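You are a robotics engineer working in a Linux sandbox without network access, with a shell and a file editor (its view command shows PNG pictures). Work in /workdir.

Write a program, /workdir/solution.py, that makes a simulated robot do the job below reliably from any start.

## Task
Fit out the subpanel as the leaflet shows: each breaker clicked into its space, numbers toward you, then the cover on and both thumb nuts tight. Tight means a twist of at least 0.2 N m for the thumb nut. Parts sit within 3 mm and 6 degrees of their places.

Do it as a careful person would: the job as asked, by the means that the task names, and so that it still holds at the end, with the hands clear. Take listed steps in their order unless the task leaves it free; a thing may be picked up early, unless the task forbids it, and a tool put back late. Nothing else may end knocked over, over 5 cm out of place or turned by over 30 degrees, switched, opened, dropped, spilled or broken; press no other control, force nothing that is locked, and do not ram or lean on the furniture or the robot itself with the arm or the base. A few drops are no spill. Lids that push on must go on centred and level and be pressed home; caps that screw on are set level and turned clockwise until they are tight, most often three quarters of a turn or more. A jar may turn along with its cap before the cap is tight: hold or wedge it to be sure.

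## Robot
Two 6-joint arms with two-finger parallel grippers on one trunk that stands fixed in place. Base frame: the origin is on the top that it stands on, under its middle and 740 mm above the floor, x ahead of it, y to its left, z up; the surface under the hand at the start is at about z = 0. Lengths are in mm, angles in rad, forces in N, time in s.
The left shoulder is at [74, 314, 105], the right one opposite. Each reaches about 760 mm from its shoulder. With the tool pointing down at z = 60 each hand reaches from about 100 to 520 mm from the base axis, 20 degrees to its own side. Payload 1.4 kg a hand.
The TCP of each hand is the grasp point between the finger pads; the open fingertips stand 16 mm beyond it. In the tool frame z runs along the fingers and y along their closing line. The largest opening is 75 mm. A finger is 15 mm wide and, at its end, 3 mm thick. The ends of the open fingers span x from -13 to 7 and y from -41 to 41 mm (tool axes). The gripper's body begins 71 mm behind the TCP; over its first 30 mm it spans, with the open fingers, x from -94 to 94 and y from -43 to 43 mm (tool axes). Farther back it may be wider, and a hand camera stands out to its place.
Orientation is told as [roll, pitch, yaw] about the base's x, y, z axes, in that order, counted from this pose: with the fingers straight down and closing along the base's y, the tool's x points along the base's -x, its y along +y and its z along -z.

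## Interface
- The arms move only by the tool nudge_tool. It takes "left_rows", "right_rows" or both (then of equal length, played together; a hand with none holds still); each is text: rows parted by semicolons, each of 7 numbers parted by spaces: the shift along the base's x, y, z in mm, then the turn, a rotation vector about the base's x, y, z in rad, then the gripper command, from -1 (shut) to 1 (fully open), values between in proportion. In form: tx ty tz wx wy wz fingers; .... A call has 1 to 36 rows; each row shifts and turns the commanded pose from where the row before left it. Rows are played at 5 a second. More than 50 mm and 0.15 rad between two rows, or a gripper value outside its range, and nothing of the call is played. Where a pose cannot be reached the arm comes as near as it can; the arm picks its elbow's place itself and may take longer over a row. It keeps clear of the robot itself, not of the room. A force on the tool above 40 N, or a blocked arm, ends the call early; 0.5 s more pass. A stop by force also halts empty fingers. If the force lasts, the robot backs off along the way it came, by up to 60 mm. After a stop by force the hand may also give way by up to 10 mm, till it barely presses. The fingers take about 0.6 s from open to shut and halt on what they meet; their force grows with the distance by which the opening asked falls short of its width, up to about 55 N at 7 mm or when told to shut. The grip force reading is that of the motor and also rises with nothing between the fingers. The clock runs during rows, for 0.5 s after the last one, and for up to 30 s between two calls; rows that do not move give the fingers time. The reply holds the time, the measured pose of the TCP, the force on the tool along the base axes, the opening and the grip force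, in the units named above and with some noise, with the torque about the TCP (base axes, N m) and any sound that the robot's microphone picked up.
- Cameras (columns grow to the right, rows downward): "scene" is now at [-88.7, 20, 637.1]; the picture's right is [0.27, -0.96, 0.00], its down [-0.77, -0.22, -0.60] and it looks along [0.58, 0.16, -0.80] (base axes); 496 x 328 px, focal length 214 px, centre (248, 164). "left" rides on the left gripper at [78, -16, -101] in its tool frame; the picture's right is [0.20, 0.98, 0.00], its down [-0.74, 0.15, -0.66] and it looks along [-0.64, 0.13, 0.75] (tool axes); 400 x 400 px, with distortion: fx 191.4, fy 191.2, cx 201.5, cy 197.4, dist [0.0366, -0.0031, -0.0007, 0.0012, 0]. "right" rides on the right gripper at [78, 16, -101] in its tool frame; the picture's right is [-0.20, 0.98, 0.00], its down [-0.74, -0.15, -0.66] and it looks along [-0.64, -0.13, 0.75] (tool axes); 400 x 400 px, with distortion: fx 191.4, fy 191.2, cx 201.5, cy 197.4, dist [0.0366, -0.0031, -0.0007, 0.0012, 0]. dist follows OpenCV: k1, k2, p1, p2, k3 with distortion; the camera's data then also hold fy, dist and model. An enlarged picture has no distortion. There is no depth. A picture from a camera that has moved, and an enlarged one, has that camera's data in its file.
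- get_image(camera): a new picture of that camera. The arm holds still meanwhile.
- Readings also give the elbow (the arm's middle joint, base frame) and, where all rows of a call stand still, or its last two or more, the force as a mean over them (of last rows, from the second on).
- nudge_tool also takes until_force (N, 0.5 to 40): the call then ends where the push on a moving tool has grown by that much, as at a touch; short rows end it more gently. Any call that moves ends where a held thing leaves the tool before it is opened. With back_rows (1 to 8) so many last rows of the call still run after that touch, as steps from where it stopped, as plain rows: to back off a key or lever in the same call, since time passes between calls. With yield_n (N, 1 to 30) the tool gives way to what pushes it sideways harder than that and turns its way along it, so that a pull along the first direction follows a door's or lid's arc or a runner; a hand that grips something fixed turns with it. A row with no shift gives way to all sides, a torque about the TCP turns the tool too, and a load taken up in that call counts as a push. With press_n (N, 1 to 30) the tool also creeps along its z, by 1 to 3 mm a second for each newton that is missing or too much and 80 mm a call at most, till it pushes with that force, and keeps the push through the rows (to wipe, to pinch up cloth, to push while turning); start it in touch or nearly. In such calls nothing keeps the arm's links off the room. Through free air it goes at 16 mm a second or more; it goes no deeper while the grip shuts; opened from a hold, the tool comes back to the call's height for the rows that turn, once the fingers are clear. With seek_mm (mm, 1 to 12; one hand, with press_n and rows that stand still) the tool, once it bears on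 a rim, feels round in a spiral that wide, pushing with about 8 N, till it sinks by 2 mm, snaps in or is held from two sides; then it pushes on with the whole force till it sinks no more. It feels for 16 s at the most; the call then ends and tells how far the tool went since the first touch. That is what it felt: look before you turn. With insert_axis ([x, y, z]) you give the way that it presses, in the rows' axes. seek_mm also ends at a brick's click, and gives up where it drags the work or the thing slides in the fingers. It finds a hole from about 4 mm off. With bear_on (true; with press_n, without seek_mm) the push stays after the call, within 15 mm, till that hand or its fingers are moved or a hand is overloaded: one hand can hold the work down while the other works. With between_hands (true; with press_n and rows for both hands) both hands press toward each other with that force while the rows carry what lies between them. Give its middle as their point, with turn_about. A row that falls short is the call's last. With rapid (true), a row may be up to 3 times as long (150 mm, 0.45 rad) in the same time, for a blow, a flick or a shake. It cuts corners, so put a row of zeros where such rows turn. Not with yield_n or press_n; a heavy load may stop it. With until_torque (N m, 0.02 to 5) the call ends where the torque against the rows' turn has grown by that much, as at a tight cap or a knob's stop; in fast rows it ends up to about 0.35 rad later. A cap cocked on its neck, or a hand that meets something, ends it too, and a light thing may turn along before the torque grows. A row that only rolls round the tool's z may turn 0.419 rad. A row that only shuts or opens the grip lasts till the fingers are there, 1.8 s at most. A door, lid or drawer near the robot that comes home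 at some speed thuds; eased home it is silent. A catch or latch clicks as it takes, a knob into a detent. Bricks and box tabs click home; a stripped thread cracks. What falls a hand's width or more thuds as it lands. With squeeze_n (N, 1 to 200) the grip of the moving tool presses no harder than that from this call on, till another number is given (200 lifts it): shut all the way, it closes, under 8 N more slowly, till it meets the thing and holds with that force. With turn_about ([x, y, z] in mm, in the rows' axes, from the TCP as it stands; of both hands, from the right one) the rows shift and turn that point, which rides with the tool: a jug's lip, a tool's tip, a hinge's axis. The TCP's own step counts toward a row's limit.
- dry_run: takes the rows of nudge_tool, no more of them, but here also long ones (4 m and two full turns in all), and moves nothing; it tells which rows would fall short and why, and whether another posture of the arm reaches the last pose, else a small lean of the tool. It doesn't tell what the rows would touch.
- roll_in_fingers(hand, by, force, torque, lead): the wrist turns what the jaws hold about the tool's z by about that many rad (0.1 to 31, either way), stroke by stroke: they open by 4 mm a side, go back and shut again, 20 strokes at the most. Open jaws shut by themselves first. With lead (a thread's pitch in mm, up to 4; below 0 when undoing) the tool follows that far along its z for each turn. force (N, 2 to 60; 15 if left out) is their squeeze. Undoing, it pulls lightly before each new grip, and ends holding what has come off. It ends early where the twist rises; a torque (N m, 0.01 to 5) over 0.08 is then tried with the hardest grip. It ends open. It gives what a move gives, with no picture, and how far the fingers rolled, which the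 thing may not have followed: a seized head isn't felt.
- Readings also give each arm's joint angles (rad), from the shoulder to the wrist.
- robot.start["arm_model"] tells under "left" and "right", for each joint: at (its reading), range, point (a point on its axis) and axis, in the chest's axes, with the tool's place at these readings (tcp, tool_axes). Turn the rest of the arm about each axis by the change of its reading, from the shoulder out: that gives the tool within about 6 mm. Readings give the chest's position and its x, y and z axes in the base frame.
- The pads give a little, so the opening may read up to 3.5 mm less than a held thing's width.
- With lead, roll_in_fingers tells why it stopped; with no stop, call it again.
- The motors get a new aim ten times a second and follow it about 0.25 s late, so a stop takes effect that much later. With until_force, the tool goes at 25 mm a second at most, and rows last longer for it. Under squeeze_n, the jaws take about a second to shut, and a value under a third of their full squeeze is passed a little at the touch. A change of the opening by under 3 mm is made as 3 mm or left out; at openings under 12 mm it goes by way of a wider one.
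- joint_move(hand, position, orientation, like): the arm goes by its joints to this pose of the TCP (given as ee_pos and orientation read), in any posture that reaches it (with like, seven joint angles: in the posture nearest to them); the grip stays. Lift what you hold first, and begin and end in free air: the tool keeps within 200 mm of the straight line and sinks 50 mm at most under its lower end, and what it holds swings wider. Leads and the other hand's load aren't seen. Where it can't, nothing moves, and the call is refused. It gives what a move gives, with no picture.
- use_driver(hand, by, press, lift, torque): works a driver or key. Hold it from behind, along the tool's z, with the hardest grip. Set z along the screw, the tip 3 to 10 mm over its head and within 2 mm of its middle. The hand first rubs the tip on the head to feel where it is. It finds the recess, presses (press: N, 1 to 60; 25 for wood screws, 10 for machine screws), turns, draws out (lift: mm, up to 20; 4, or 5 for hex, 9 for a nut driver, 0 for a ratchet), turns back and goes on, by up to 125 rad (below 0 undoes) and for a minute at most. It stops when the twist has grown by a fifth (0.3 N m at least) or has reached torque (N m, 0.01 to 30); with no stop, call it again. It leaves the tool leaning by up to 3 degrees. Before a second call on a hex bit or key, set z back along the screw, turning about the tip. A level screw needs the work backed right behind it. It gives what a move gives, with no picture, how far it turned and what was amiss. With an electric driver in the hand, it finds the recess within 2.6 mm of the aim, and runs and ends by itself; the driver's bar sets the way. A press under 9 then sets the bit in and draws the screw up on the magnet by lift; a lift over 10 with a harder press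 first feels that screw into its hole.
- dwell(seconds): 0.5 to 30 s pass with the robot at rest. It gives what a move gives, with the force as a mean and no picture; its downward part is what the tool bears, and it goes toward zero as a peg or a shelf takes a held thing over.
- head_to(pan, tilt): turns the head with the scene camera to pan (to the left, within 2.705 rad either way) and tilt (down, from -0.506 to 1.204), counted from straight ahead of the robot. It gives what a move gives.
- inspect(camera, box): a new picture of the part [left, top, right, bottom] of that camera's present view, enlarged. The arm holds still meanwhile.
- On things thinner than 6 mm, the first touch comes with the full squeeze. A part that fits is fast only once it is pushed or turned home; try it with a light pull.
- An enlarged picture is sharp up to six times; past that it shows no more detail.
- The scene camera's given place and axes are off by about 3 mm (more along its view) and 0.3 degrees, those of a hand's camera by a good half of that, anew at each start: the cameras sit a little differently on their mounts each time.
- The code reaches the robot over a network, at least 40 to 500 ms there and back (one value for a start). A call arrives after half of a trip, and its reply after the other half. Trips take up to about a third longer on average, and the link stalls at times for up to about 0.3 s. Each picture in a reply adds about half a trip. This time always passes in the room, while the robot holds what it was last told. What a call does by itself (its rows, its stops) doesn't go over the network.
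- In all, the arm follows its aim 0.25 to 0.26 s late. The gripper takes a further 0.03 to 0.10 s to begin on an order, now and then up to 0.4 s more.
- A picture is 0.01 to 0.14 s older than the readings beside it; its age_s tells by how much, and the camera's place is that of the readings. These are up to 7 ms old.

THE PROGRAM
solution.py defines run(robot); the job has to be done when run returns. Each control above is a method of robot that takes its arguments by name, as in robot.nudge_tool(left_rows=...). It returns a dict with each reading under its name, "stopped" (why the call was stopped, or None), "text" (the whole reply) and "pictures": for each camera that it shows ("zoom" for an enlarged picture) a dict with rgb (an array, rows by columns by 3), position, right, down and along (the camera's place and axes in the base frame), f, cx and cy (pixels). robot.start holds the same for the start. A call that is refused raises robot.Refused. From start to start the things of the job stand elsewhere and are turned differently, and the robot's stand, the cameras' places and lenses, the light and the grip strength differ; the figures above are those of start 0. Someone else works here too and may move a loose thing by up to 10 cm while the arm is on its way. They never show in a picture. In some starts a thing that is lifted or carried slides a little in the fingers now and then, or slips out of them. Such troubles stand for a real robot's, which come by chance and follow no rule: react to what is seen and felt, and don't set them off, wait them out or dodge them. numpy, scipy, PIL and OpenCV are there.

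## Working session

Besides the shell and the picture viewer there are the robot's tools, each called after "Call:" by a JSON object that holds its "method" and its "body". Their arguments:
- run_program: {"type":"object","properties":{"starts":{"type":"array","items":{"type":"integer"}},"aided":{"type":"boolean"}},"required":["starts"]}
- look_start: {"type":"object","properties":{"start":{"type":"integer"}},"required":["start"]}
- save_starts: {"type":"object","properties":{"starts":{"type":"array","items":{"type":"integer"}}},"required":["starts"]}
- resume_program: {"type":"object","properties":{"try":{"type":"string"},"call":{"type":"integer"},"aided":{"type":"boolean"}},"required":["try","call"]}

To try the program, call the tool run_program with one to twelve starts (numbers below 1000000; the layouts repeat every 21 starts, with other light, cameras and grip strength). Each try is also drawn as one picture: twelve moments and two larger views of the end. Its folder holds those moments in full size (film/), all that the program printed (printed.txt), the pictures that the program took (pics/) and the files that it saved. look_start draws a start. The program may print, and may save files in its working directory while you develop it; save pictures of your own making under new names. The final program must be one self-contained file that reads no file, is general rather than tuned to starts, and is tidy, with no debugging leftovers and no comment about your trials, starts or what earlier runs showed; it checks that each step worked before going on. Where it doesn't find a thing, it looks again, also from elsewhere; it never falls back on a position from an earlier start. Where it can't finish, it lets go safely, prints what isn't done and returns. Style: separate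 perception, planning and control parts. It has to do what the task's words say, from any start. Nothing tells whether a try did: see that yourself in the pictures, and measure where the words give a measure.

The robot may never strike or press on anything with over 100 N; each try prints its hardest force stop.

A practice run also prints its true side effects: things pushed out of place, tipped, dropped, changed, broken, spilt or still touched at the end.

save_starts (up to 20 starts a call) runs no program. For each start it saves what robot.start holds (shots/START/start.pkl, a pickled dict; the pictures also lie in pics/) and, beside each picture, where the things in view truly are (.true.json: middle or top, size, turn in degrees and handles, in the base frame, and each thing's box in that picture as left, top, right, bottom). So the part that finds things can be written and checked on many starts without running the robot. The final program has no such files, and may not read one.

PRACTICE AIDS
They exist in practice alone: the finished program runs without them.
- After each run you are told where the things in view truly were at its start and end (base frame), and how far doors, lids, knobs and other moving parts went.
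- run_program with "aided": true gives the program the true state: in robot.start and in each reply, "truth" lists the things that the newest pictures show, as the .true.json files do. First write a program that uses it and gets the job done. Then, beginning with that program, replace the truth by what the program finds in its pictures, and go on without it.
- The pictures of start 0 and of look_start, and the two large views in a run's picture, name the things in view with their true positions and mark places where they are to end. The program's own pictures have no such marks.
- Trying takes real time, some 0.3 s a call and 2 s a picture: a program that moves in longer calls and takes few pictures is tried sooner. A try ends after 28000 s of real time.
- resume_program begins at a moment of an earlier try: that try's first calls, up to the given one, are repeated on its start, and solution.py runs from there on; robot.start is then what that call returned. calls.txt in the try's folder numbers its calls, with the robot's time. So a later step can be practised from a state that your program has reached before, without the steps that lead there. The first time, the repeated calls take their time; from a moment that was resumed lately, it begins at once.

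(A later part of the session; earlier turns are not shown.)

```bash
cd /workdir; sed -n 256,328p src/plan.py; cat t34.py; cat brk.py
```

```text
        return hover is not None and self.clearance(self.arm.solve(hover)[0], gap, obstacles)[0] > 3

    def own_room(self, kind, T, grip):
        """The least distance between the open hand and the thing at T itself on the way into a grip."""
        balls, own = hand_balls(grip.opening, self.arm.camera[:3, 3]), Obstacles([(HULLS[kind], T)])
        return min((own.apart(apply(backed(T @ grip.T, up), balls[:, :3])) - balls[:, 3]).min() for up in (0, 12, 28))

    def takes(self, kind, T, grips, obstacles, room=6.0, rise=15.0):
        """Those of the grips that the hand can take on a thing that lies at T."""
        return (grip for grip in grips if handy(T @ grip.T) or upright(T)
                if self.allows(T @ grip.T, grip.opening, obstacles, rise, room) and self.own_room(kind, T, grip) > -0.5)

    def picks(self, thing, obstacles, grips=None):
        """The grips that the hand can take on a thing where it is, but for those like one that has failed on it.
        Those like the one that it is set for come first, and those close to the robot's own body later."""
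        def untried(grips):
            return [grip for grip in grips if not any(grip.is_like(old, 0.15) for old in thing.failed)]

        def room(grip, obstacles):
            return self.clearance(self.arm.solve(thing.T @ grip.T)[0], grip.opening, obstacles, table=False)[0]

        def awkwardness(grip):
            tool, least = thing.T @ grip.T, min(room(grip, obstacles), self.own_room(kind, thing.T, grip), 5)
            return grip.cost + 0.6 * np.hypot(*tool[:2, 2]) + 0.6 * abs(tool[2, 1]) + max(grip.T[2, 2] + 0.6, 0) - 0.12 * least

        def possible(chosen):
            if upright(thing.T):
                yield from self.takes(kind, thing.T, filter(chosen, untried(grips or GRIPS[kind])), obstacles, rise=rise)
            if grips is None and (thing.propped or not upright(thing.T)):
                loose = LOOSE_GRIPS[kind] + (pinches(thing.T) if kind == "nut" else [])
                loose = untried(grip for grip in loose if chosen(grip) and handy(thing.T @ grip.T))
                yield from sorted(self.takes(kind, thing.T, loose, obstacles, rise=rise), key=awkwardness)

        def aimed_at(grip):
            return thing.aim is not None and grip.is_like(thing.aim, 0.22)

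        kind, rise, robot, cramped = thing.kind, 35.0 if thing.propped else 15.0, self.obstacles(self.things), []
        yield from possible(aimed_at)
        for grip in possible(lambda grip: not aimed_at(grip)):
            while cramped and grip.cost > cramped[0].cost + 0.6:
                yield cramped.pop(0)
            if room(grip, robot) > 22:
                yield grip
            else:
                cramped.append(grip)
        yield from cramped

    def on_table(self, xy):
        """How far points lie inside the table's outline."""
        return -(xy @ self.table[:, :2].T + self.table[:, 2]).max(-1)

    def spots(self, thing, goal_yaw, rest):
        """Free poses on the table to which a thing could be moved, the handiest first."""
        xy, base, yaw = GRID[::7, ::7].reshape(-1, 2), self.arm.kin.base[:2], yaw_of(thing.T)
        xy = xy[(self.on_table(xy) > (110 if thing.kind == "cover" else 70)) & (np.linalg.norm(xy - base, axis=1) < 620)]
        places = np.c_[xy, np.zeros(len(xy))]
        remote = np.linalg.norm(xy - thing.T[:2, 3], axis=1) + 2 * np.abs(np.linalg.norm(xy - base, axis=1) - 380)
        obstacles, balls, found = self.obstacles([thing]), load_balls(thing.kind), []
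        for turn in yaw + np.r_[wrap(goal_yaw - yaw) * np.array([0, 0.5, 1]), -0.5, 0.5] if upright(thing.T) else TURNS:
            T = flat_pose(0, 0, turn) @ rest
            rooms = (obstacles.apart(apply(T, balls[:, :3]) + places[:, None]) - balls[:, 3]).min(1)
            costs = remote + 60 * abs(wrap(goal_yaw - turn)) * upright(rest) - 4 * np.minimum(rooms, 55)
            found += [(cost, pose(None, place) @ T) for cost, place, room in zip(costs, places, rooms) if room > 20]
        return [T for _, T in sorted(found, key=lambda spot: spot[0])]

    def spot_for(self, thing, holds, grips, goal_yaw, suits=lambda T: True):
        """One of the holds (grip, tool pose on the thing) and a spot to let the thing go: where it stands upright
        and one of the grips can follow, or else where it can be stood up further."""
        obstacles, kind = self.obstacles([thing]), thing.kind
        for release in filter(upright, RELEASES[kind]) if upright(thing.T) else RELEASES[kind] + [lying(kind, thing.T[:3, :3])]:
            rest = released(kind, release)
            level_holds = list(islice(((grip, held) for grip, held in holds if self.is_level(release @ held, grip)), 6))
            following = grips if upright(rest) else self.righting_grips(kind, rest) if level_holds else []
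import time; t=time.time()
exec(open('dev.py').read()); print('load',time.time()-t)
for f in ['runs/040_start88/state_step6_258.pkl',sorted(glob.glob('runs/040_start109/state_step6*'))[0]]:
  t=time.time(); job=offline(f); h=job.hand; P=job.planner; a=job.arm; print(f,len(END_GRIPS),len(P.end_grips),'%.1f'%(time.time()-t), a.kin.wrist)
  y=job.eyes.all('yellow')[0]; goal=job.panel.T@pose(None,(2.5*PITCH,0,SEAT_Z))
  for k in range(7):
    t=time.time()
    try: m=h.choose(y,goal)
    except Trouble as e: print(e); break
    if m is None:
        tools,T=P.sweep_for(y); y.T=T; print(' sweep',len(tools),T[:2,3],round(np.degrees(yaw_of(T))),a.least_bend,'%.1fs'%(time.time()-t))
    else:
        print(' move',m[0].kind,desc(m[1]),None if m[2] is None else (m[2][:3,3],m[2][2,2].round(2)),a.least_bend,'%.1fs'%(time.time()-t))
        if m[2] is None: break
        m[0].T=released(m[0].kind,m[2])
def EXPERIMENT(job):
    steps = list(job.steps())[:7]
    def only_fetch():
        job.fetch("yellow", pose(None, (2.5 * PITCH, 0, SEAT_Z)))
    steps[6] = ("the yellow breaker", only_fetch)
    while job.done < len(steps):
        name, step = steps[job.done]
        for _ in range(5):
            try:
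                print("=== %s  t=%.0f" % (name, job.arm.reply["time_s"]))
                step(); break
            except Exception as trouble:
                if not isinstance(trouble, Trouble): print(traceback.format_exc())
                print(f"Trouble with {name}: {trouble}."); mark(job, "trouble")
                job.recover()
        else:
            print("Not done:", name); return
        job.done += 1; mark(job, "step%d" % job.done)
    print("Done.")
```

```bash
cd /workdir; sed -n 1,330p src/job.py
```

```text
# The leaflet's plan: each breaker's colour and the middle of its space or spaces.
SPACES = [("green", 1.5), ("red", 3), ("blue", 4), ("white", 5), ("red", 6), ("yellow", 7), ("blue", 8)]
WEIGHTS = {"cover": 3.0, "nut": 0.3, "green": 1.5}


class Hand:
    """Takes, carries and puts down things with the working arm."""

    def __init__(self, arm, eyes, planner):
        self.arm, self.eyes, self.planner = arm, eyes, planner
        self.thing, self.grip, self.held, self.origin = None, None, None, None

    def follow(self, path, **options):
        if path is None:
            raise Trouble("no way for the arm")
        arrived = self.arm.follow(path, **options)
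        if self.thing is not None:
            self.thing.T = self.arm.pose() @ self.held
        if not arrived:
            raise Trouble("the arm was stopped")

    def note_loss(self):
        """If the held thing has left the fingers, have it sought from where that happened."""
        arm = self.arm
        if self.thing is not None and arm.gap < arm.least_gap:
            self.thing.T = arm.pose() @ self.held
            self.eyes.lose(self.thing)
            self.thing, arm.load, arm.least_gap = None, None, -1.0

    def go(self, T, speed=35.0):
        """Go to a tool pose round everything that is in the way, leaning if the reach demands it."""
        arm, goal = self.arm, None if T is None else self.planner.reach(T)
        load = None if self.thing is None else (self.thing.kind, self.held)
        way = None if goal is None else self.planner.route(arm.q, goal, max(arm.gap, arm.opening), load, [self.thing])
        if way is None: print("  NOWAY", T is None, goal is None, arm.q * 57.3, arm.least_bend, None if T is None else T[:3, 3])  #D
        if load and way and len(way) > 1: print("  via", [arm.pose(q)[:3, 3].round() for q in way])  #D
        arm.drag += 0.5 * (Arm.DRAG - arm.drag)
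        self.follow(way, speed=speed)

    def slide(self, T, speed=10.0, **options):
        """Go straight to a tool pose."""
        self.follow(None if T is None else self.arm.line(T), speed=speed, **options)

    def rise(self, height=55.0):
        """Go straight up as far as the reach allows, then on by leaning."""
        start = self.arm.pose()
        for first in (height, 25.0, 12.0, 0.0):
            path, top = self.arm.line(raised(start, first)), self.planner.above(start, height)
            if path is not None:
                return self.follow(path + ([] if top is None or first == height else [self.arm.solve(top)[0]]), speed=12)

    def let_go(self, wider=16.0):
        """Ease off and open the fingers."""
        arm = self.arm
        self.thing, arm.load, arm.least_gap = None, None, -1.0
        arm.follow([arm.q], rest=0)
        arm.open_to(min(max(arm.gap + wider, 38), FULL_GAP), 2)

    def approach(self, thing, tool):
        """Look at a thing from above the pose in which the tool is to meet it. Gives its pose as seen."""
        self.go(self.planner.above(tool, 55))
        seen = self.eyes.look_at(thing)
        if seen is None:
            raise Trouble(f"the {thing.kind} is no longer where it was")
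        return seen

    def grasp(self, thing, grip, seen):
        arm, tool = self.arm, seen @ grip.T
        near = backed(tool, 28) if arm.line(backed(tool, 28)) else self.planner.above(tool, 28)
        self.slide(near, speed=15)
        arm.settle(near, PAD, tolerance=1.5, tries=2)
        self.slide(backed(tool, 4), speed=8)
        arm.settle(backed(tool, 4), PAD, tolerance=1.1, tries=3)
        for _ in range(2):
            self.slide(tool, speed=5)
            miss = apply(tool, PAD) - apply(arm.pose(), PAD)
            print("grasp", thing.kind, miss, arm.force)  #D
            if miss[2] > -6.5:
                break
        else:
            raise Trouble("the fingers came down on something")
        self.origin = thing.T
        self.close(thing, grip, seen)
        self.rise(40)
        print("  q", arm.q * 57.3, "bend", (arm.q[2] + arm.kin.fore_bend) * 57.3)  #D
        print("lifted", arm.gap, arm.force, 'lag', (arm.command - arm.motor - arm.sag(arm.q)) * 1000)  #D
        self.see_load(spread(2, 2) if grip.steady else spread(3, [4, 4, 0.1 if thing.kind == "nut" else 12]))

    def close(self, thing, grip, seen):
        """Shut the fingers on a thing that lies at the pose seen."""
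        arm = self.arm
        arm.open_to(0, 2)
        if abs(arm.gap - grip.width) > (3.5 if grip.steady else 9):
            print("gap", arm.gap)  #D
            arm.open_to(grip.opening)
            raise Trouble("the grip missed")
        held = inv(arm.pose()) @ seen @ grip.T @ inv(grip.held)
        held[1, 3] = inv(grip.held)[1, 3]
        self.thing, self.grip, self.held = thing, grip, held
        arm.load, arm.least_gap = (WEIGHTS.get(thing.kind, 0.8), apply(held, [0, 0, 10])), 0.5 * grip.width

    def holds_well(self, sunk=7.0):
        """Whether the thing still lies in the fingers about as it was meant to, or at most so much lower."""
        off = apply(inv(self.held), PAD) - apply(self.grip.held, PAD)
        print("  off", off, dg(twist_between(self.grip.held, inv(self.held)))[3:])  #D
        turned = np.linalg.norm(twist_between(self.grip.held, inv(self.held))[3:])
        return self.thing.kind == "nut" or turned < 0.3 and (self.thing.kind == "cover" or off[0] > -3.5 and off[2] < sunk)

    def lower(self, seat, beyond):
        """Lower the held thing gently onto a seat. Gives how far off the seat it came to rest."""
        self.slide(raised(seat, -beyond) @ inv(self.held), speed=6)
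        miss = twist_between(seat, self.thing.T)
        print("  down", dg(miss), self.arm.force)  #D
        return miss

    def press_home(self, seat, grip, aside, latched):
        """Press a breaker down by its shoulders, so far aside of its middle, until so many breakers are latched.
        It takes only when it stands straight, so the last pushes rock it."""
        arm = self.arm
        tip = np.array([np.clip(-1 - 60 * grip.T[2, 0], -7, 5), 0, 17.5])
        tool = seat @ pose(None, (aside - apply(grip.T, tip)[0], 0, 0)) @ grip.T
        self.slide(raised(tool, 3), speed=5)
        arm.settle(raised(tool, 3), tip, tolerance=1.2, tries=2)
        self.slide(raised(tool, -3), speed=5)
        for down, across in ((15, -0.5), (21, -0.5), (27, -0.5), (29, -3), (29, 3), (33, 0), (33, -5), (33, 5)):
            if arm.snaps - arm.pops < latched or down == 15:
                arm.press(seat[:3, :3] @ [across, 0, -down], tip, 3)
                print("  press", down, across, apply(inv(seat) @ arm.pose(), tip), arm.force)  #D
        for down in (10, 0):
            arm.press(-down * UP, tip, 2)

    def twist(self, path, torque, push):
        """Turn the gripped nut along a stroke. Gives whether it stood firm against this torque three times running."""
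        arm, firm, slow = self.arm, 0, True
        for _ in range(12):
            start = arm.roll()
            ahead = [q for q in path if arm.roll(q) > start + 0.03]
            if len(ahead) < 3 or arm.gap < 20 or firm == 3:
                break
            arm.follow(ahead[:3] if slow else ahead, speed=7 if slow else 15, rest=0,
                       until_torque=torque if slow else 0.2, push=(-push * UP, PAD))
            slow = "torque" in arm.halt
            firm = firm + 1 if slow and arm.roll() - start < 0.15 else 0
        return firm == 3

    def tighten(self, nut, seat):
        """Turn a nut clockwise, stroke by stroke, until it is down on its seat and stands firm."""
        arm, planner = self.arm, self.planner
        grip, turns = max(((grip, planner.stroke(nut, seat, grip.T, 44)) for grip in TWISTING), key=lambda way: len(way[1]) // 4)
        if len(turns) < 8:
            raise Trouble("the nut can't be turned from here")
        if np.linalg.norm(apply(arm.pose(), PAD) - apply(seat @ grip.T, PAD)) > 15:
            arm.open_to(44, 1)
            self.go(planner.above(turns[-1] @ grip.T, 30))
        at, turned, firm, jams = raised(seat, nut.T[2, 3] - seat[2, 3]), 0.0, False, 0

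        def stroke():
            return [arm.solve(pose(None, (at[:3, 3] - seat[:3, 3]) * [1, 1, 0]) @ T @ grip.T)[0] for T in turns]

        def grasp_at(q):
            arm.settle(arm.pose(q), PAD, tolerance=2.0, tries=2)
            arm.open_to(0, 2)
            return abs(arm.gap - grip.width) < 3.5

        for count in range(int(60 / (0.1 * len(turns)))):
            self.follow([q for q in stroke()[::-1] if arm.roll(q) < arm.roll()] or stroke()[:1])
            if count % 3 == 0 or firm:
                at = self.eyes.look_at_nut(nut, raised(seat, max(at[2, 3] - seat[2, 3] - turned / (2 * np.pi), 0)))
                if at is None:
                    self.eyes.lose(nut)
                    raise Trouble("the nut isn't on its stud")
                nut.T, turned = raised(seat, at[2, 3] - seat[2, 3]), 0.0
                print("  height %.1f" % (at[2, 3] - seat[2, 3]))  #D
            if firm and at[2, 3] < seat[2, 3] + 2.5:
                nut.T = seat
                return self.rise(45)
            if firm:
                jams, firm = jams + 1, False
                if jams > 2:
                    raise Trouble("the nut jams above its seat")
                for _ in range(jams):
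                    self.follow(stroke())
                    if grasp_at(stroke()[-1]):
                        arm.follow(stroke()[::-1], speed=15, push=(2 * UP, PAD))
                    self.let_go(44 - arm.gap)
            if grasp_at(stroke()[0]):
                start, loose = arm.roll(), count >= 3 and at[2, 3] > seat[2, 3] + THREAD_Z - TIGHT_Z - 0.8
                firm = self.twist(stroke(), 0.33 if count * len(turns) < 450 else 0.24, 5.0 * loose)
                turned += arm.roll() - start
                print("  stroke", count, "%.1f" % turned, firm, arm.gap, apply(inv(seat) @ arm.pose(), PAD))  #D
            self.let_go(44 - arm.gap)
        raise Trouble("the nut doesn't come tight")

    def see_load(self, cov, view=None):
        """Measure how the thing lies in the fingers."""
        view = view or self.eyes.view_of(self.thing)
        around = carried(cov, inv(pose(None, apply(inv(self.held), PAD))))
        held = self.eyes.in_hand(view, self.thing, self.held, around)
        if held is None:
            held = self.eyes.in_hand(view, self.thing, self.held, 9 * around)
        if held is not None:
            self.held = held
        self.thing.T = self.arm.pose() @ self.held
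        print("   true in hand", [(t["centre"], t["yaw"], t["tilt"]) for m, t in TRUTH if m == self.eyes.robot.n and self.thing.kind in t["name"]], "seen", apply(self.thing.T, MIDDLES[self.thing.kind]), round(np.degrees(yaw_of(self.thing.T))), round(np.degrees(np.arccos(self.thing.T[2, 2])))) if self.grip.roll else None  #D

    def put_down(self, spot):
        arm, thing = self.arm, self.thing
        self.go(self.planner.above(spot @ inv(self.held), 25))
        self.see_load(spread(1.5, 2))
        tool = spot @ inv(self.held)
        self.slide(raised(tool, 8))
        arm.settle(raised(tool, 8), self.held[:3, 3], tolerance=2, tries=2)
        self.slide(raised(tool, -4), speed=5)
        thing.T, thing.failed = released(thing.kind, spot), []
        thing.seen_at(arm.pose() @ self.held, 4.0 if np.allclose(spot[2, 2], 1) else 7.0)
        self.let_go()
        self.rise()

    def drag(self, cover):
        """Hook the shut fingers into the cover's slot and draw it nearer."""
        arm, plan = self.arm, self.planner.drag_for(cover)
        if plan is not None:
            arm.open_to(0, 1)
            self.approach(cover, plan[0])
            plan = self.planner.drag_for(cover)
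        if plan is None:
            raise Trouble("the cover is out of reach")
        tool, shift = plan
        tip, way = FINGERTIP[(FINGERTIP @ tool[2, :3]).argmin()], unit(shift)
        point = apply(inv(cover.T) @ tool, tip) * [1.1, 0, 0]
        print("drag", apply(inv(cover.T) @ tool, tip), shift, np.arccos(-tool[2, 2]), tool[2, :2])  #D
        self.go(raised(tool, 34))
        arm.settle(raised(tool, 26), tip, tolerance=2.0, tries=3)
        self.slide(raised(tool, -3), speed=6)
        start = arm.pose()
        print("  hooked", apply(inv(cover.T) @ start, tip), arm.force)  #D
        self.follow(arm.line(pose(None, shift) @ tool, tool), speed=9, push=(2 * way - 3 * UP, tip))
        went = np.linalg.norm(arm.pose()[:2, 3] - start[:2, 3])
        print("  dragged", went, arm.force, apply(arm.pose(), tip)[2])  #D
        cover.T, cover.doubt = dragged(cover.T, point, way, went - 10)[-1], 16.0
        self.slide(pose(None, 3 * UP - 8 * way) @ arm.pose())
        self.rise(70)
        if self.eyes.look_at(cover) is None:
            raise Trouble("the cover isn't where it was drawn to")

    def sweep(self, thing):
        """Lay the fingers' straight edge beside a thing that is too far to be gripped, and sweep it nearer."""
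        arm, planner = self.arm, self.planner
        arm.open_to(FENCE_GAP, 1)
        seen = self.approach(thing, planner.sweep_for(thing)[0][0])
        plan = planner.sweep_for(thing)
        if plan is None:
            return
        seems = apply(seen, MIDDLES[thing.kind]) - apply(thing.T, MIDDLES[thing.kind])
        tools = raised(plan[0], np.clip(seems[2], -5, 10))
        print("sweep", thing.kind, tools[0][:3, 3], tools[0][:3, 2] * 100, tools[-1][:3, 3], seems, arm.least_bend)  #D
        self.go(planner.above(tools[0], 55))
        self.slide(tools[0])
        arm.settle(tools[0], FENCE, tolerance=3.0, tries=2)
        print("  laid", apply(arm.pose(), FENCE) - apply(tools[0], FENCE), arm.force)  #D
        self.follow([arm.solve(T)[0] for T in tools[::-2][::-1]], speed=12)
        print("  swept", apply(arm.pose(), FENCE) - apply(tools[-1], FENCE), arm.force, plan[1][:3, 3])  #D
        thing.T, thing.doubt, thing.failed = plan[1], 14.0, []
        self.follow([arm.solve(tools[-3])[0]])
        self.go(planner.above(raised(tools[-3], 30), 55))
        if self.eyes.look_at(thing) is None:
            raise Trouble(f"the {thing.kind} isn't where it was swept to")

    def put_away(self, wish=None):
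        """Put the held thing down at the spot wished for, or else wherever there is room for it.
        If it has slid in the fingers so that the arm can't set it level, it is set down a little tilted."""
        planner, thing, grip = self.planner, self.thing, self.grip
        slid, spot = twist_between(self.held, inv(grip.held)), self.origin
        for share in (0.0, 0.5, 1.0):
            tool = inv(nudged(self.held, share * slid))
            if wish is not None and planner.allows(wish @ tool, grip.opening, planner.obstacles([thing])):
                found = grip, wish
            else:
                found = planner.spot_for(thing, [(grip, tool)], GRIPS[thing.kind][:60], yaw_of(self.origin))
            if found is not None:
                spot = found[1] @ tool @ self.held
                break
        print("  put away", share, found is not None, spot[:3, 3], dg(slid))  #D
        self.put_down(spot if found is None else raised(spot, -apply(spot, CORNERS[thing.kind])[:, 2].min()))

    def choose(self, thing, goal):
        """The next move toward holding a thing, stretching the arm only if nothing else will do. None: draw it nearer."""
        planner = self.planner
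        for self.arm.least_bend in (Arm.EASY_BEND, Arm.STRETCHED):
            move = planner.next_move(thing, goal)
            if move or (planner.drag_for if thing.kind == "cover" else planner.sweep_for)(thing):
                return move
            move = thing.kind != "cover" and planner.room_to_sweep(thing, goal)
            if move:
                return move
        for other in self.eyes.things:
            other.failed = []
        idle = self.planner.idle
        if np.linalg.norm(thing.T[:3, 3] - idle.kin.base) < 380:
            idle.park(1.3 if idle.q[0] > -1 else 0.4)
            self.planner.note_robot()
        self.eyes.lose(thing)
        raise Trouble(f"the {thing.kind} is out of reach")

    def take(self, thing, goal):
        """Get a thing into a grip with which it can be set at its goal, moving it or its neighbours first if need be.
        Gives whether that is done; it breaks off when something has left its place."""
        planner, looked, seen = self.planner, None, None
        for _ in range(16):
            if thing not in self.eyes.things or self.eyes.gone:
                break
            move = self.choose(thing, goal)
            if move is None:
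                (self.drag if thing.kind == "cover" else self.sweep)(thing)
                continue
            item, grip, spot = move
            tool = item.T @ grip.T
            print("move", item.kind, desc(grip), None if spot is None else spot[:3, 3], "!" * (self.arm.least_bend < 0.1))  #D
            mark(JOB[0], "move") if item.kind in ("yellow", "blue", "green") else None  #D
            offset = twist_between(planner.above(tool, 55), self.arm.pose())
            if self.arm.opening != grip.opening:
                self.arm.open_to(grip.opening, 1)
            if looked is item and not grip.is_like(item.aim, 0.22):
                item.failed.append(item.aim)
            item.aim = None
            item.failed.append(grip)
            if looked is not item or np.linalg.norm(offset[:3]) > 20 or np.linalg.norm(offset[3:]) > 0.25:
                looked, seen = item, self.approach(item, tool)
                item.aim = item.failed.pop()
                continue
```

```bash
cd /workdir; sed -n 330,630p src/job.py
```

```text
                continue
            back = None if item.propped else item.T
            self.grasp(item, grip, seen)
            if spot is None and self.holds_well():
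                return True
            self.put_away(back if spot is None else spot)
            looked = None
        return False


class Job:
    """The steps of the leaflet, each checked before the next."""

    def __init__(self, robot):
        self.robot, self.arms = robot, [Arm(robot, side) for side in ("left", "right")]
        self.eyes = Eyes(robot, self.arms)
        self.hand, self.planner, self.done = None, None, 0

    @property
    def arm(self):
        return self.arms[0]

    @property
    def panel(self):
        return self.eyes.all("panel")[0]

    def prepare(self):
        """Find everything, choose the arm, and teach it its errors over the panel."""
        eyes = self.eyes
        views = eyes.survey()
        if not eyes.all("panel") or not eyes.all("leaflet"):
            raise Trouble("the panel or its leaflet isn't in sight")
        self.arms.sort(key=lambda arm: np.linalg.norm(arm.kin.base - self.panel.T[:3, 3]))
        self.arms[1].park()
        self.planner = Planner(*self.arms, eyes.things)
        feet = [arm.kin.base[:2] for arm in self.arms]
        self.planner.table = table_outline(views, feet + [np.zeros(2)] + [thing.T[:2, 3] for thing in eyes.things])
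        eyes.area = WITHIN_REACH & (self.planner.on_table(GRID) > -30)
        self.hand = Hand(self.arm, eyes, self.planner)
        self.arm.open_to(66, 1)
        for x, lean in ((-30, 0.3), (60, 0.0)):
            tools = [self.panel.T @ flat_pose(0, 0, turn) @ pose(None, (x, 0, 0)) @ Grip(0, lean, 125, 0).T
                     for turn in (0, np.pi)]
            self.hand.go(max(tools, key=lambda T: self.arm.solve(T)[1] + 9 * (self.planner.reach(T) is not None)))
            if eyes.sight_panel(eyes.hand_view()) is None:
                raise Trouble("the hand's camera doesn't see the panel")
        if eyes.missing():
            eyes.survey()

    def view_from_above(self, point, roll=0.0):
        """A picture of a point of the table from the hand above it, or None if the hand can't get there."""
        base, eyes = self.arm.kin.base, self.eyes
        heading = rot(UP * (np.arctan2(*(point - base)[1::-1]) + roll))
        out = (point - base) * [1, 1, 0] - 60 * heading[:, 0]
        tool = pose(heading @ TOOL_DOWN, base + unit(out) * np.clip(np.linalg.norm(out), 230, 520) + UP * 170)
        q = self.planner.reach(tool)
        if q is None or self.planner.clearance(q, FULL_GAP, self.planner.obstacles())[0] < 15:
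            return None
        try:
            self.hand.go(tool)
        except Trouble:
            return None
        view = eyes.hand_view()
        if np.linalg.norm(point[:2] - self.panel.T[:2, 3]) < 250:
            eyes.sight_panel(view)
        keep_zoom(eyes, point)  #D
        return view

    def seek(self, kind, last):
        """Look from three sides at a place for a thing that may lie there at any tilt, and again at what seems to be it."""
        eyes = self.eyes
        self.arm.open_to(FULL_GAP, 1)
        for again in (False, True):
            point = apply(last, MIDDLES[kind])
            views = [self.view_from_above(point, roll) for roll in ((1.0, -0.7, 0.2) if again else (-1.2, 1.2, 0.0))]
            views = [view for view in views if view is not None]
            last, trust = eyes.pick_out(views, kind, last) if views else (last, 0.0)
            if trust < 0.35 or trust > 0.68 and np.linalg.norm((apply(last, MIDDLES[kind]) - point)[:2]) < 70:
                break
        if trust > 0.55:
            eyes.look_at(eyes.add_fallen(kind, last))
        else:
            eyes.look_round(eyes.hand_view())

    def search(self, kind):
        """Seek what has left its place; then look all over the table until a thing of this kind is free."""
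        eyes = self.eyes
        for _ in range(4):
            if eyes.gone:
                self.seek(eyes.gone[0].kind, eyes.gone[0].T)
                eyes.gone.pop(0)
        places = apply(self.panel.T, [(x, y, 0) for x in (0, 250, -250, 430, -430) for y in (0, -190, 170)])
        for count, place in enumerate(places[self.planner.on_table(places[:, :2]) > 20]):
            if count % 5 == 0 and all(thing.fitted for thing in eyes.all(kind)):
                eyes.survey()
            if any(not thing.fitted for thing in eyes.all(kind)):
                return
            self.seek(kind, pose(None, place))
        raise Trouble(f"no {kind} is in sight")

    def fetch(self, kind, place):
        """Take a loose thing of a kind, to be set at a place in the panel: one that lies on it, or else the nearest."""
        if self.hand.thing is not None:
            self.hand.put_away()
        for _ in range(3):
            self.search(kind)
            loose, base = [thing for thing in self.eyes.all(kind) if not thing.fitted], self.arm.kin.base
            thing = min(loose, key=lambda thing: (not thing.propped, not thing.fallen, np.linalg.norm(thing.T[:3, 3] - base)))
            if self.hand.take(thing, self.panel.T @ place):
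                return thing
        raise Trouble(f"no good grip on the {kind}")

    def sight(self, points=None):
        """Measure the panel and the held thing in one picture. Gives the panel's pose as the hand sees it."""
        hand = self.hand
        view = self.eyes.hand_view(None if points is None else apply(self.panel.T, points), 10)
        seen = self.eyes.sight_panel(view, hand.thing)
        if seen is None:
            self.eyes.track_panel()
            raise Trouble("the panel isn't where it was")
        if hand.thing is not None:
            hand.see_load(spread(1, 1.2), view)
        return seen

    def align(self, place, points=None, tolerance=0.8):
        """Bring the held thing to a pose over the panel, looking as often as needed. Gives the panel's pose as seen."""
        hand, seen = self.hand, self.sight(points)
        for _ in range(3):
            self.arm.settle(seen @ place @ inv(hand.held), hand.held[:3, 3], tolerance=0.8 * tolerance, tries=5)
            seen = self.sight(points)
            miss = twist_between(seen @ place, self.arm.pose() @ hand.held)
            print("  aligned", dg(miss))  #D
            if np.abs(miss[:2]).max() < tolerance:
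                break
        return seen

    def fit_breaker(self, colour, space):
        hand, arm = self.hand, self.arm
        place = pose(None, ((space - 4.5) * PITCH, 0, SEAT_Z))
        breaker = self.fetch(colour, place)
        aside = pose(None, (min(space - 1.5, 1) * 11, 0, 0))
        hand.go(raised(self.panel.T @ aside @ place, 88) @ inv(hand.held))
        hand.go(raised(self.sight() @ aside @ place, 28) @ inv(hand.held), speed=15)
        region = apply(place, [(x, y, z) for x in (-45, 45) for y in (-66, 66) for z in (0, 80)])
        for _ in range(4):
            seat = self.align(raised(place, 20), region) @ place
            if not hand.holds_well(20):
                raise Trouble("it has slid in the fingers")
            snaps, pops = arm.snaps, arm.pops
            if hand.lower(seat, 3)[2] < 5:
                grip = hand.grip
                hand.let_go(7)
                hand.press_home(seat, grip, 0 if colour == "green" else -4, snaps - pops + 1)
                if arm.snaps > snaps:
                    break
                hand.slide(raised(seat @ grip.T, 2), speed=5)
                arm.settle(raised(seat @ grip.T, 1), PAD, tolerance=1.0)
                hand.close(breaker, grip, seat)
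            hand.slide(raised(seat, 24) @ inv(hand.held))
        else:
            raise Trouble(f"the {colour} breaker doesn't click into its space")
        breaker.T, breaker.fitted = self.panel.T @ place, True
        hand.rise(45)
        self.press_loose_breakers(grip)

    def press_loose_breakers(self, grip):
        """If a catch was heard to let go, press on the fitted breakers until it takes hold again."""
        hand, arm = self.hand, self.arm
        fitted = sorted((thing for thing in self.eyes.things if thing.fitted and thing.kind in PAINT),
                        key=lambda thing: -apply(inv(self.panel.T), thing.T[:3, 3])[0])
        for breaker in fitted:
            tool = self.planner.above(breaker.T @ grip.T, 35)
            if arm.snaps - arm.pops < len(fitted) and tool is not None:
                hand.go(tool)
                seat = self.sight() @ inv(self.panel.T) @ breaker.T
                arm.settle(raised(seat @ grip.T, 20), PAD, tolerance=1.0)
                hand.press_home(seat, grip, 0, len(fitted))
                hand.rise(45)
        arm.snaps, arm.pops = len(fitted), 0

    def fit_cover(self):
        hand, place = self.hand, pose(None, (0, 0, RIM_Z))
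        cover = self.fetch("cover", place)
        mark(self, "cover_in_hand")  #D
        hand.go(raised(self.panel.T @ place, 45) @ inv(hand.held), speed=20)
        for x, y in ((0, 0), (0, 0), (1.3, 0), (-1.3, 0), (0, 1.3), (0, -1.3)):
            seat = self.align(pose(None, (x, y, 26)) @ place, tolerance=0.7) @ pose(None, (x, y, 0)) @ place
            miss = hand.lower(seat, 5)
            if miss[2] < 6 and np.abs(miss[3:5]).max() < 0.03:
                break
            hand.slide(raised(seat, 28) @ inv(hand.held))
        else:
            raise Trouble("the cover doesn't go over its studs")
        hand.let_go()
        cover.T = self.panel.T @ place
        hand.rise(45)
        cover.fitted = True
        self.sight()

    def start_nut(self, stud):
        """Set a nut on a stud and turn it under a light push till the thread takes it. Gives the nut."""
        hand, arm, eyes = self.hand, self.arm, self.eyes
        nut = self.fetch("nut", flat_pose(*stud, 0, THREAD_Z))
        mark(self, "nut_in_hand")  #D
        hover = self.planner.stroke(nut, self.panel.T @ flat_pose(*stud, 0, STUD_Z + 15), inv(hand.held), 25)
        if not hover:
            raise Trouble("the stud is out of reach")
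        place = flat_pose(*stud, yaw_of(inv(self.panel.T) @ hover[len(hover) // 8]))
        hand.go(raised(self.panel.T @ place, STUD_Z + 28) @ inv(hand.held))
        for x, y in ((0, 0), (0, 0), (1.5, 0), (-1.5, 0), (0, 1.5), (0, -1.5)):
            foot = self.align(raised(place, STUD_Z + 14), tolerance=1.5) @ place
            view = eyes.hand_view(apply(foot, [(0, 0, TIGHT_Z), (0, 0, STUD_Z + 35)]), 12)
            hand.see_load(spread([1, 1, 0.5], 0.7), view)
            foot = eyes.sight_stud(view, foot, nut)
            aim = foot @ pose(None, (x, y, 0))
            arm.settle(raised(aim, STUD_Z + 5) @ inv(hand.held), hand.held[:3, 3], tolerance=0.6, tries=4)
            hand.lower(raised(aim, THREAD_Z), 0)
            turns = self.planner.stroke(nut, raised(aim, THREAD_Z), inv(hand.held), 25)
            path = [q for q in (arm.solve(T @ inv(hand.held))[0] for T in turns) if arm.roll(q) > arm.roll() + 0.05]
            hand.follow(path or [arm.q], push=(-4 * UP, hand.held[:3, 3]))
            miss = apply(inv(raised(foot, THREAD_Z)), nut.T[:3, 3])
            print("  started", miss)  #D
            if np.linalg.norm(miss[:2]) < 6 and miss[2] < 3:
                hand.let_go(19)
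                nut.T, nut.fitted = self.panel.T @ flat_pose(*stud, 0, THREAD_Z), True
                return nut
            hand.rise(20)
            hand.go(raised(self.panel.T @ place, STUD_Z + 20) @ inv(hand.held))
        raise Trouble("the nut doesn't go onto its stud")

    def fit_nut(self, stud):
        seat = self.panel.T @ flat_pose(*stud, 0, TIGHT_Z)
        on = [nut for nut in self.eyes.all("nut") if nut.fitted and np.linalg.norm(nut.T[:2, 3] - seat[:2, 3]) < 20]
        nut = on[0] if on else self.start_nut(stud)
        mark(self, "nut_started")  #D
        self.hand.tighten(nut, self.panel.T @ flat_pose(*stud, 0, TIGHT_Z))

    def steps(self):
        yield "finding the parts", self.prepare
        for colour, space in SPACES:
            yield f"the {colour} breaker in space {int(space)}", partial(self.fit_breaker, colour, space)
        yield "the cover", self.fit_cover
        for name, stud in zip(("first", "second"), STUDS):
            yield f"the {name} thumb nut", partial(self.fit_nut, stud)

    def recover(self):
        """Get back to an empty hand in free air."""
        hand = self.hand
        for attempt in range(3 if hand is not None else 0):
            try:
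                hand.note_loss()
                if attempt == 0 and self.arm.pose()[2, 3] < 200:
                    hand.rise(40)
                if hand.thing is not None:
                    hand.put_away()
                return
            except Exception as trouble:
                if not isinstance(trouble, Trouble): print(traceback.format_exc())  #D
                print(f"Trouble with freeing the hand: {trouble}.")

    def attempt(self, name, step):
        """Try a step a few times, whatever goes wrong in it. Gives whether it worked."""
        for _ in range(9):
            try:
                print("=== %s  t=%.0f" % (name, self.arm.reply["time_s"]))  #D
                step()
                return True
            except Exception as trouble:
                if not isinstance(trouble, Trouble): print(traceback.format_exc())  #D
                print(f"Trouble with {name}: {trouble}.")
                if self.hand: mark(self, "trouble")  #D
                self.recover()
        return False

    def withdraw(self):
        """Set down whatever is held, and leave the hand open and high above the table."""
        hand = self.hand
        hand.note_loss()
        if hand.thing is not None:
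            ways = (self.arm.line(raised(self.arm.pose(), -down)) for down in np.arange(hand.thing.T[2, 3], 0, -10))
            with suppress(Trouble):
                hand.follow(next(filter(None, ways), None), speed=5, until_force=10)
        hand.let_go()
        hand.rise(90)

    def carry_out(self):
        steps = list(self.steps())
        while self.done < len(steps) and self.attempt(*steps[self.done]):
            self.done += 1
            mark(self, "step%d" % self.done)  #D
        if self.hand is not None:
            self.attempt("clearing the hand", self.withdraw)
        left = [name for name, _ in steps[self.done:]]
        print(f"Not done: {', '.join(left)}." if left else "Done.")


def run(robot):
    Job(robot).carry_out()
```

```bash
cd /workdir; sed -n 1,150p src/models.py; cat dev.py; cat build.sh
```

```text
WOOD, STEEL, BLACK, BRASS = (140, 100, 72), (155, 155, 158), (48, 46, 48), (185, 140, 45)
PAINT = {"red": (190, 45, 40), "green": (45, 125, 60), "blue": (45, 80, 165),
         "yellow": (205, 165, 40), "white": (205, 200, 195)}
PARTS = ("cover", "nut", *PAINT)

# Heights count from the table, those of a breaker from its own foot.
PITCH, SEAT_Z, RIM_Z, STUD_Z = 25.4, 26.0, 74.0, 90.0
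SHOULDER_Z, BOSS_Z, FULL_GAP = 46.2, 62.4, 75.0
TIGHT_Z, THREAD_Z = 77.0, 83.0
STUDS = [(-108.0, -70.0), (85.0, 70.0)]
TURNS = np.arange(12) * np.pi / 6


def panel_solids():
    solids = [box((-155, 155), (-107, 107), (0, 18), (172, 142, 95)),
              box((-134, 134), (-94, 94), (18, 21), (100, 100, 104), False),
              box((-108, 108), (-39, 39), (21, 26), (58, 56, 58), False),
              box((-104.1, 104.1), (9, 27.2), (25.9, 26.4), (195, 105, 58)),
              box((-101.3, 101.3), (-66.9, -48.6), (21, 22.1), (170, 166, 162)),
              box((-115, 49.5), (66.1, 76.1), (21, 33.5), (175, 172, 172))]
    for s in (-1, 1):
        solids += [box((s * 134.7, s * 132.1), (-89, 89), (18, RIM_Z), STEEL),
                   box((-129, 129), (s * 94.8, s * 92.2), (18, RIM_Z), STEEL),
                   box((-108, 108), (s * 39, s * 41.9), (21, 36.8), BLACK, s < 0)]
        solids += [box((s * 128.5, s * 135), (t * 88.5, t * 95), (18, RIM_Z), None) for t in (-1, 1)]
    for x in (np.arange(8) - 3.5) * PITCH:
        solids.append(box((x - 0.6, x + 0.6), (12.1, 24.1), (26.4, 43), (150, 62, 32)))
    for x in (np.arange(7) - 3) * PITCH:
        solids.append(box((x - 0.5, x + 0.5), (-66.8, -48.7), (22, 22.12), (115, 112, 110)))
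    for x, y in STUDS:
        solids += [cylinder(x, y, 8.1, (21, 74.4), STEEL), cylinder(x, y, 2.8, (74.4, STUD_Z), (235, 232, 230), 8)]
    return solids


def breaker_solids(colour):
    extra = PITCH / 2 if colour == "green" else 0.0
    w = 12 + extra
    return [box((-w, w), (-38, 38), (0, SHOULDER_Z), BLACK),
            box((-w, w), (-22, 22), (SHOULDER_Z, BOSS_Z), PAINT[colour]),
            box((3.8 - w, w - 3.8), (-2.8, 18.3), (61, BOSS_Z + 0.1), BLACK),
            box((5 - w, w - 5), (-0.4, 7.9), (BOSS_Z, 71), BLACK)] + [
        cylinder(x, -30.2, 3.6, (SHOULDER_Z, 47), (170, 168, 168), 8) for x in sorted({extra, -extra})]


def cover_solids():
    solids = [box((-45, 85), (-82, -58), (2, 3.1), (205, 198, 188)), box((-45, 85), (-58, -42), (2, 3.1), (215, 130, 35))]
    for s in (-1, 1):
        solids += [box((-135, 135), (s * 23.6, s * 95), (0, 3), STEEL), box((s * 103.2, s * 135), (-23.7, 23.7), (0, 3), STEEL),
                   box((s * 103.2, s * 106.1), (-26.5, 26.5), (3, 20.8), STEEL),
                   box((-103.2, 103.2), (s * 23.6, s * 26.5), (3, 20.8), STEEL)]
    return solids + [cylinder(x, y, 4.1, (2, 3.05), (70, 55, 45), 12) for x, y in STUDS]


def nut_solids():
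    return [cylinder(0, 0, 12.5, (4.8, 16), BRASS, 24, True), cylinder(0, 0, 4.4, (15, 16.05), (60, 35, 15), 16, True),
            cylinder(0, 0, 7.1, (0, 4.8), BRASS, 16, True), cylinder(0, 0, 4.2, (-0.05, 1), (60, 35, 15), 16, True)]


def stud_solids():
    return [cylinder(0, 0, 3, (RIM_Z, STUD_Z - 1), STEEL, 16, True), cylinder(0, 0, 2.05, (RIM_Z, STUD_Z), (235,) * 3, 12, True)]


def leaflet_solids():
    return [Solid([(x, y + d, z) for x in (-211, 211) for y, z in ((-95, 0), (54, 265)) for d in (0, 2)], (170, 160, 145))]


def gripper_solids(gap):
    """What the gripper hides from its own camera, in the tool frame."""
    finger = [(-13, 0, 17), (4, 0, 17), (-13, 4, 17), (4, 4, 17), (-15, 0, 0), (9, 0, 0), (-15, 8, 0), (9, 8, 0),
              (-60, 0, -71), (25, 0, -71), (-60, 45, -71), (25, 45, -71)]
    return [Solid([(x, s * (gap / 2 + y), z) for x, y, z in finger], None) for s in (-1, 1)] + [
        box((-90, 10), (-94, 94), (-130, -68), None)]


def breaker_hulls(colour):
    w = 24.8 if colour == "green" else 12.2
    return [box((-w, w), (-38, 38), (0, SHOULDER_Z), None), box((-w, w), (-22, 22), (SHOULDER_Z, 71), None)]


def panel_hulls():
    hulls = [box((-155, 155), (-107, 107), (0, 18), None), box((-135, 135), (-95, 95), (18, SEAT_Z), None),
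             box((-90, 90), (12, 24), (18, 43), None), box((-115, 50), (66, 76), (18, 34), None)]
    for s in (-1, 1):
        hulls += [box((s * 132, s * 135), (-95, 95), (18, RIM_Z), None), box((-135, 135), (s * 92, s * 95), (18, RIM_Z), None),
                  box((-108, 108), (s * 39, s * 42), (18, 37), None)]
    return hulls + [box((x - r, x + r), (y - r, y + r), (18, z), None) for x, y in STUDS for r, z in ((8, RIM_Z), (3, STUD_Z))]


TABLE = [box((-1500, 1500), (-1500, 1500), (-50, 0), WOOD, False)]
MAST = [cylinder(2, 0, 56, (0, 25), None), box((-38, 38), (-38, 38), (0, 110), None),
        capsule(np.array([0.0, 0, 90]), np.array([-140.0, 0, 500]), 22)]
FOOT = [box((-42, 42), (-103, 103), (0, 22), None), cylinder(0, 0, 50, (0, 150), None, 8)]

# Each kind of thing as the cameras see it, and as the arm has to keep clear of it.
SOLIDS = {"panel": panel_solids(), "cover": cover_solids(), "nut": nut_solids(), "leaflet": leaflet_solids(),
          **{colour: breaker_solids(colour) for colour in PAINT}}
HULLS = {"panel": panel_hulls(),
         "cover": [box((-135, 135), (-95, 95), (0, 3), None), box((-106, 106), (-27, 27), (3, 21), None)],
         "nut": [cylinder(0, 0, 13, (0, 16), None, 8)],
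         "leaflet": [Solid([(x, y, z) for x in (-212, 212) for y, z in ((-97, 0), (110, 0), (50, 267), (60, 267))], None)],
         **{colour: breaker_hulls(colour) for colour in PAINT}}
CORNERS = {kind: np.concatenate([solid.vertices for solid in solids]) for kind, solids in SOLIDS.items()}
MIDDLES = {kind: (corners.min(0) + corners.max(0)) / 2 for kind, corners in CORNERS.items()}


def lying(kind, R):
    """The pose in which a thing that is turned so touches the table, with its middle over the origin."""
    return pose(R, -R @ MIDDLES[kind] * [1, 1, 0] - UP * (CORNERS[kind] @ R[2]).min())


def tipped_nuts(*tilts):
    return [lying("nut", rot([0, -tilt, 0]) @ rot(UP * turn)) for tilt in tilts for turn in TURNS]


QUARTER_TURNS = [rot(np.pi / 2 * np.array(axis)) for axis in ([0, 1, 0], [0, -1, 0], [1, 0, 0], [-1, 0, 0])]

# The ways in which a thing lies on the table, and those in which it may be let go; the more upright, the earlier.
RESTS = {**{kind: [np.eye(4)] for kind in SOLIDS},
         **{colour: [np.eye(4)] + [lying(colour, R) for R in QUARTER_TURNS] for colour in PAINT},
         "nut": [np.eye(4), *tipped_nuts(np.pi / 2), tipped_nuts(np.pi)[0]]}
PITCHES = [rot([angle, 0, 0]) for angle in (0, 0.12, -0.12, 0.24, -0.24)]
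RELEASES = {**RESTS, **{colour: [lying(colour, R) for R in PITCHES + QUARTER_TURNS] for colour in PAINT},
            "nut": [np.eye(4), *tipped_nuts(0.2, 0.4, np.pi / 2, 1.75, 1.9), RESTS["nut"][-1]]}


def rest_of(kind, T):
    return max(RESTS[kind], key=lambda rest: rest[2, :3] @ T[2, :3])


def rested(kind, T):
    """The nearest pose in which the thing rests on the table."""
    rest = rest_of(kind, T)
    return flat_pose(*apply(T, MIDDLES[kind])[:2], yaw_of(T @ inv(rest))) @ rest


def settled(kind, T):
    """The pose at rest on the table if the thing is nearly in it, else the pose itself."""
    rest = rested(kind, T)
    tilt, height = np.arccos(min(rest[2, :3] @ T[2, :3], 1)), (apply(T, MIDDLES[kind]) - apply(rest, MIDDLES[kind]))[2]
    return rest if height < 5 and tilt < {"cover": 0.06, "nut": 0.3}.get(kind, 0.15) else T


def released(kind, T):
    """The pose that a thing is taken to have once it has been let go at T, in touch with the table."""
    rest = rested(kind, T)
    return rest if rest[2, :3] @ T[2, :3] > 0.9 else T


def upright(T):
    return T[2, 2] > 0.9
import json, glob, pickle, os, sys
from PIL import Image
def load_src(*names):
    for n in names: exec(compile(open(f'/workdir/src/{n}.py').read(),f'src/{n}.py','exec'),globals())
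load_src('head','kin','cam')

from mont import mont
def lv(path):
    d=json.load(open(path.replace('.png','.json'))); d['rgb']=np.array(Image.open(path).convert('RGB')); return View(d)
def truth(s):
    out={}
    for t in json.load(open(f'/workdir/shots/{s%21}/pics/000_scene.true.json'))['things']:
        out.setdefault(t['name'],[]).append(flat_pose(t['centre'][0],t['centre'][1],np.radians(t['yaw'])))
    return out
def ortho(v,T,z,xr,yr,k=3,grid=20):
    xs=np.arange(xr[0],xr[1],1/k); ys=np.arange(yr[1],yr[0],-1/k)
    X,Y=np.meshgrid(xs,ys); P=apply(T,np.stack([X,Y,np.full_like(X,z)],-1))
    uv=v.project(P).astype(np.float32)
    im=cv2.remap(v.rgb,uv[...,0],uv[...,1],cv2.INTER_CUBIC)
    if grid:
        for x in range(int(np.ceil(xr[0]/grid))*grid,xr[1],grid):
            c=int((x-xr[0])*k); cv2.line(im,(c,0),(c,8),(0,255,0)); cv2.putText(im,str(x),(c-8,18),0,0.33,(0,255,0))
        for y in range(int(np.ceil(yr[0]/grid))*grid,yr[1],grid):
            c=int((yr[1]-y)*k); cv2.line(im,(0,c),(8,c),(0,255,0)); cv2.putText(im,str(y),(10,c+3),0,0.33,(0,255,0))
    return im
load_src('fit','models','dbg','find','fallen','eyes','arm','plan','job','harness')
def draw(v,o,T,k=2,im=None):
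    im=cv2.resize(v.rgb,None,fx=k,fy=k,interpolation=cv2.INTER_CUBIC) if im is None else im
    if len(o)==0: return im
    uv=o.project(T)[0]; n,f,w=o.match(T,2.5); miss=np.abs(((f-uv)*n).sum(1))
    for p,a,m in zip(uv,w,miss):
        cv2.circle(im,tuple(np.round(((p+.5)*k-.5)*4).astype(int)),4,(0,255,0) if a>.3 and m<1 else (255,255,0) if a>.3 else (255,0,255),-1,cv2.LINE_AA,2)
    return im
CAM_IN_TOOL={'left':pose(rot(np.radians([-34.4,-27.96,74.7])),(78.0,-16.3,-100.5)),'right':pose(rot(np.radians([-29.53,-36.22,96.83])),(77.6,15.9,-101.4))}
class Fake:
    class Refused(Exception): pass
    def __init__(s,start): s.start=start
def offline(path):
    st=pickle.loads(zlib.decompress(open(path,'rb').read()))
    job=restore(Fake(st['start']),st)
    for a in job.arms: a.q=st['arms'][a.side]['q']
    tb=job.planner.table; job.planner=job.hand.planner=Planner(*job.arms,job.eyes.things); job.planner.table=tb
    job.arm.gap=job.hand.grip.width if job.hand.thing else job.arm.opening
    return job
def at_picture(job,path):
    v=lv(path); a=job.arm
    a.q=a.kin.inverse(v.T@inv(a.camera))[0]; v.T=a.pose()@a.camera
    if job.hand.thing: job.hand.thing.T=a.pose()@job.hand.held
    return job.eyes.prepared(v)
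#!/bin/bash
# ./build.sh [state.pkl] [exp.py]
cd /workdir; cat src/head.py src/kin.py src/dbg.py src/cam.py src/fit.py src/models.py src/find.py src/fallen.py src/eyes.py src/plan.py src/arm.py src/job.py src/harness.py > solution.py
for f in "$@"; do case $f in *.pkl) echo "RESUME = '$(base64 -w0 $f)'" >> solution.py;; *) cat $f >> solution.py;; esac; done
python3 -c "import solution"
```

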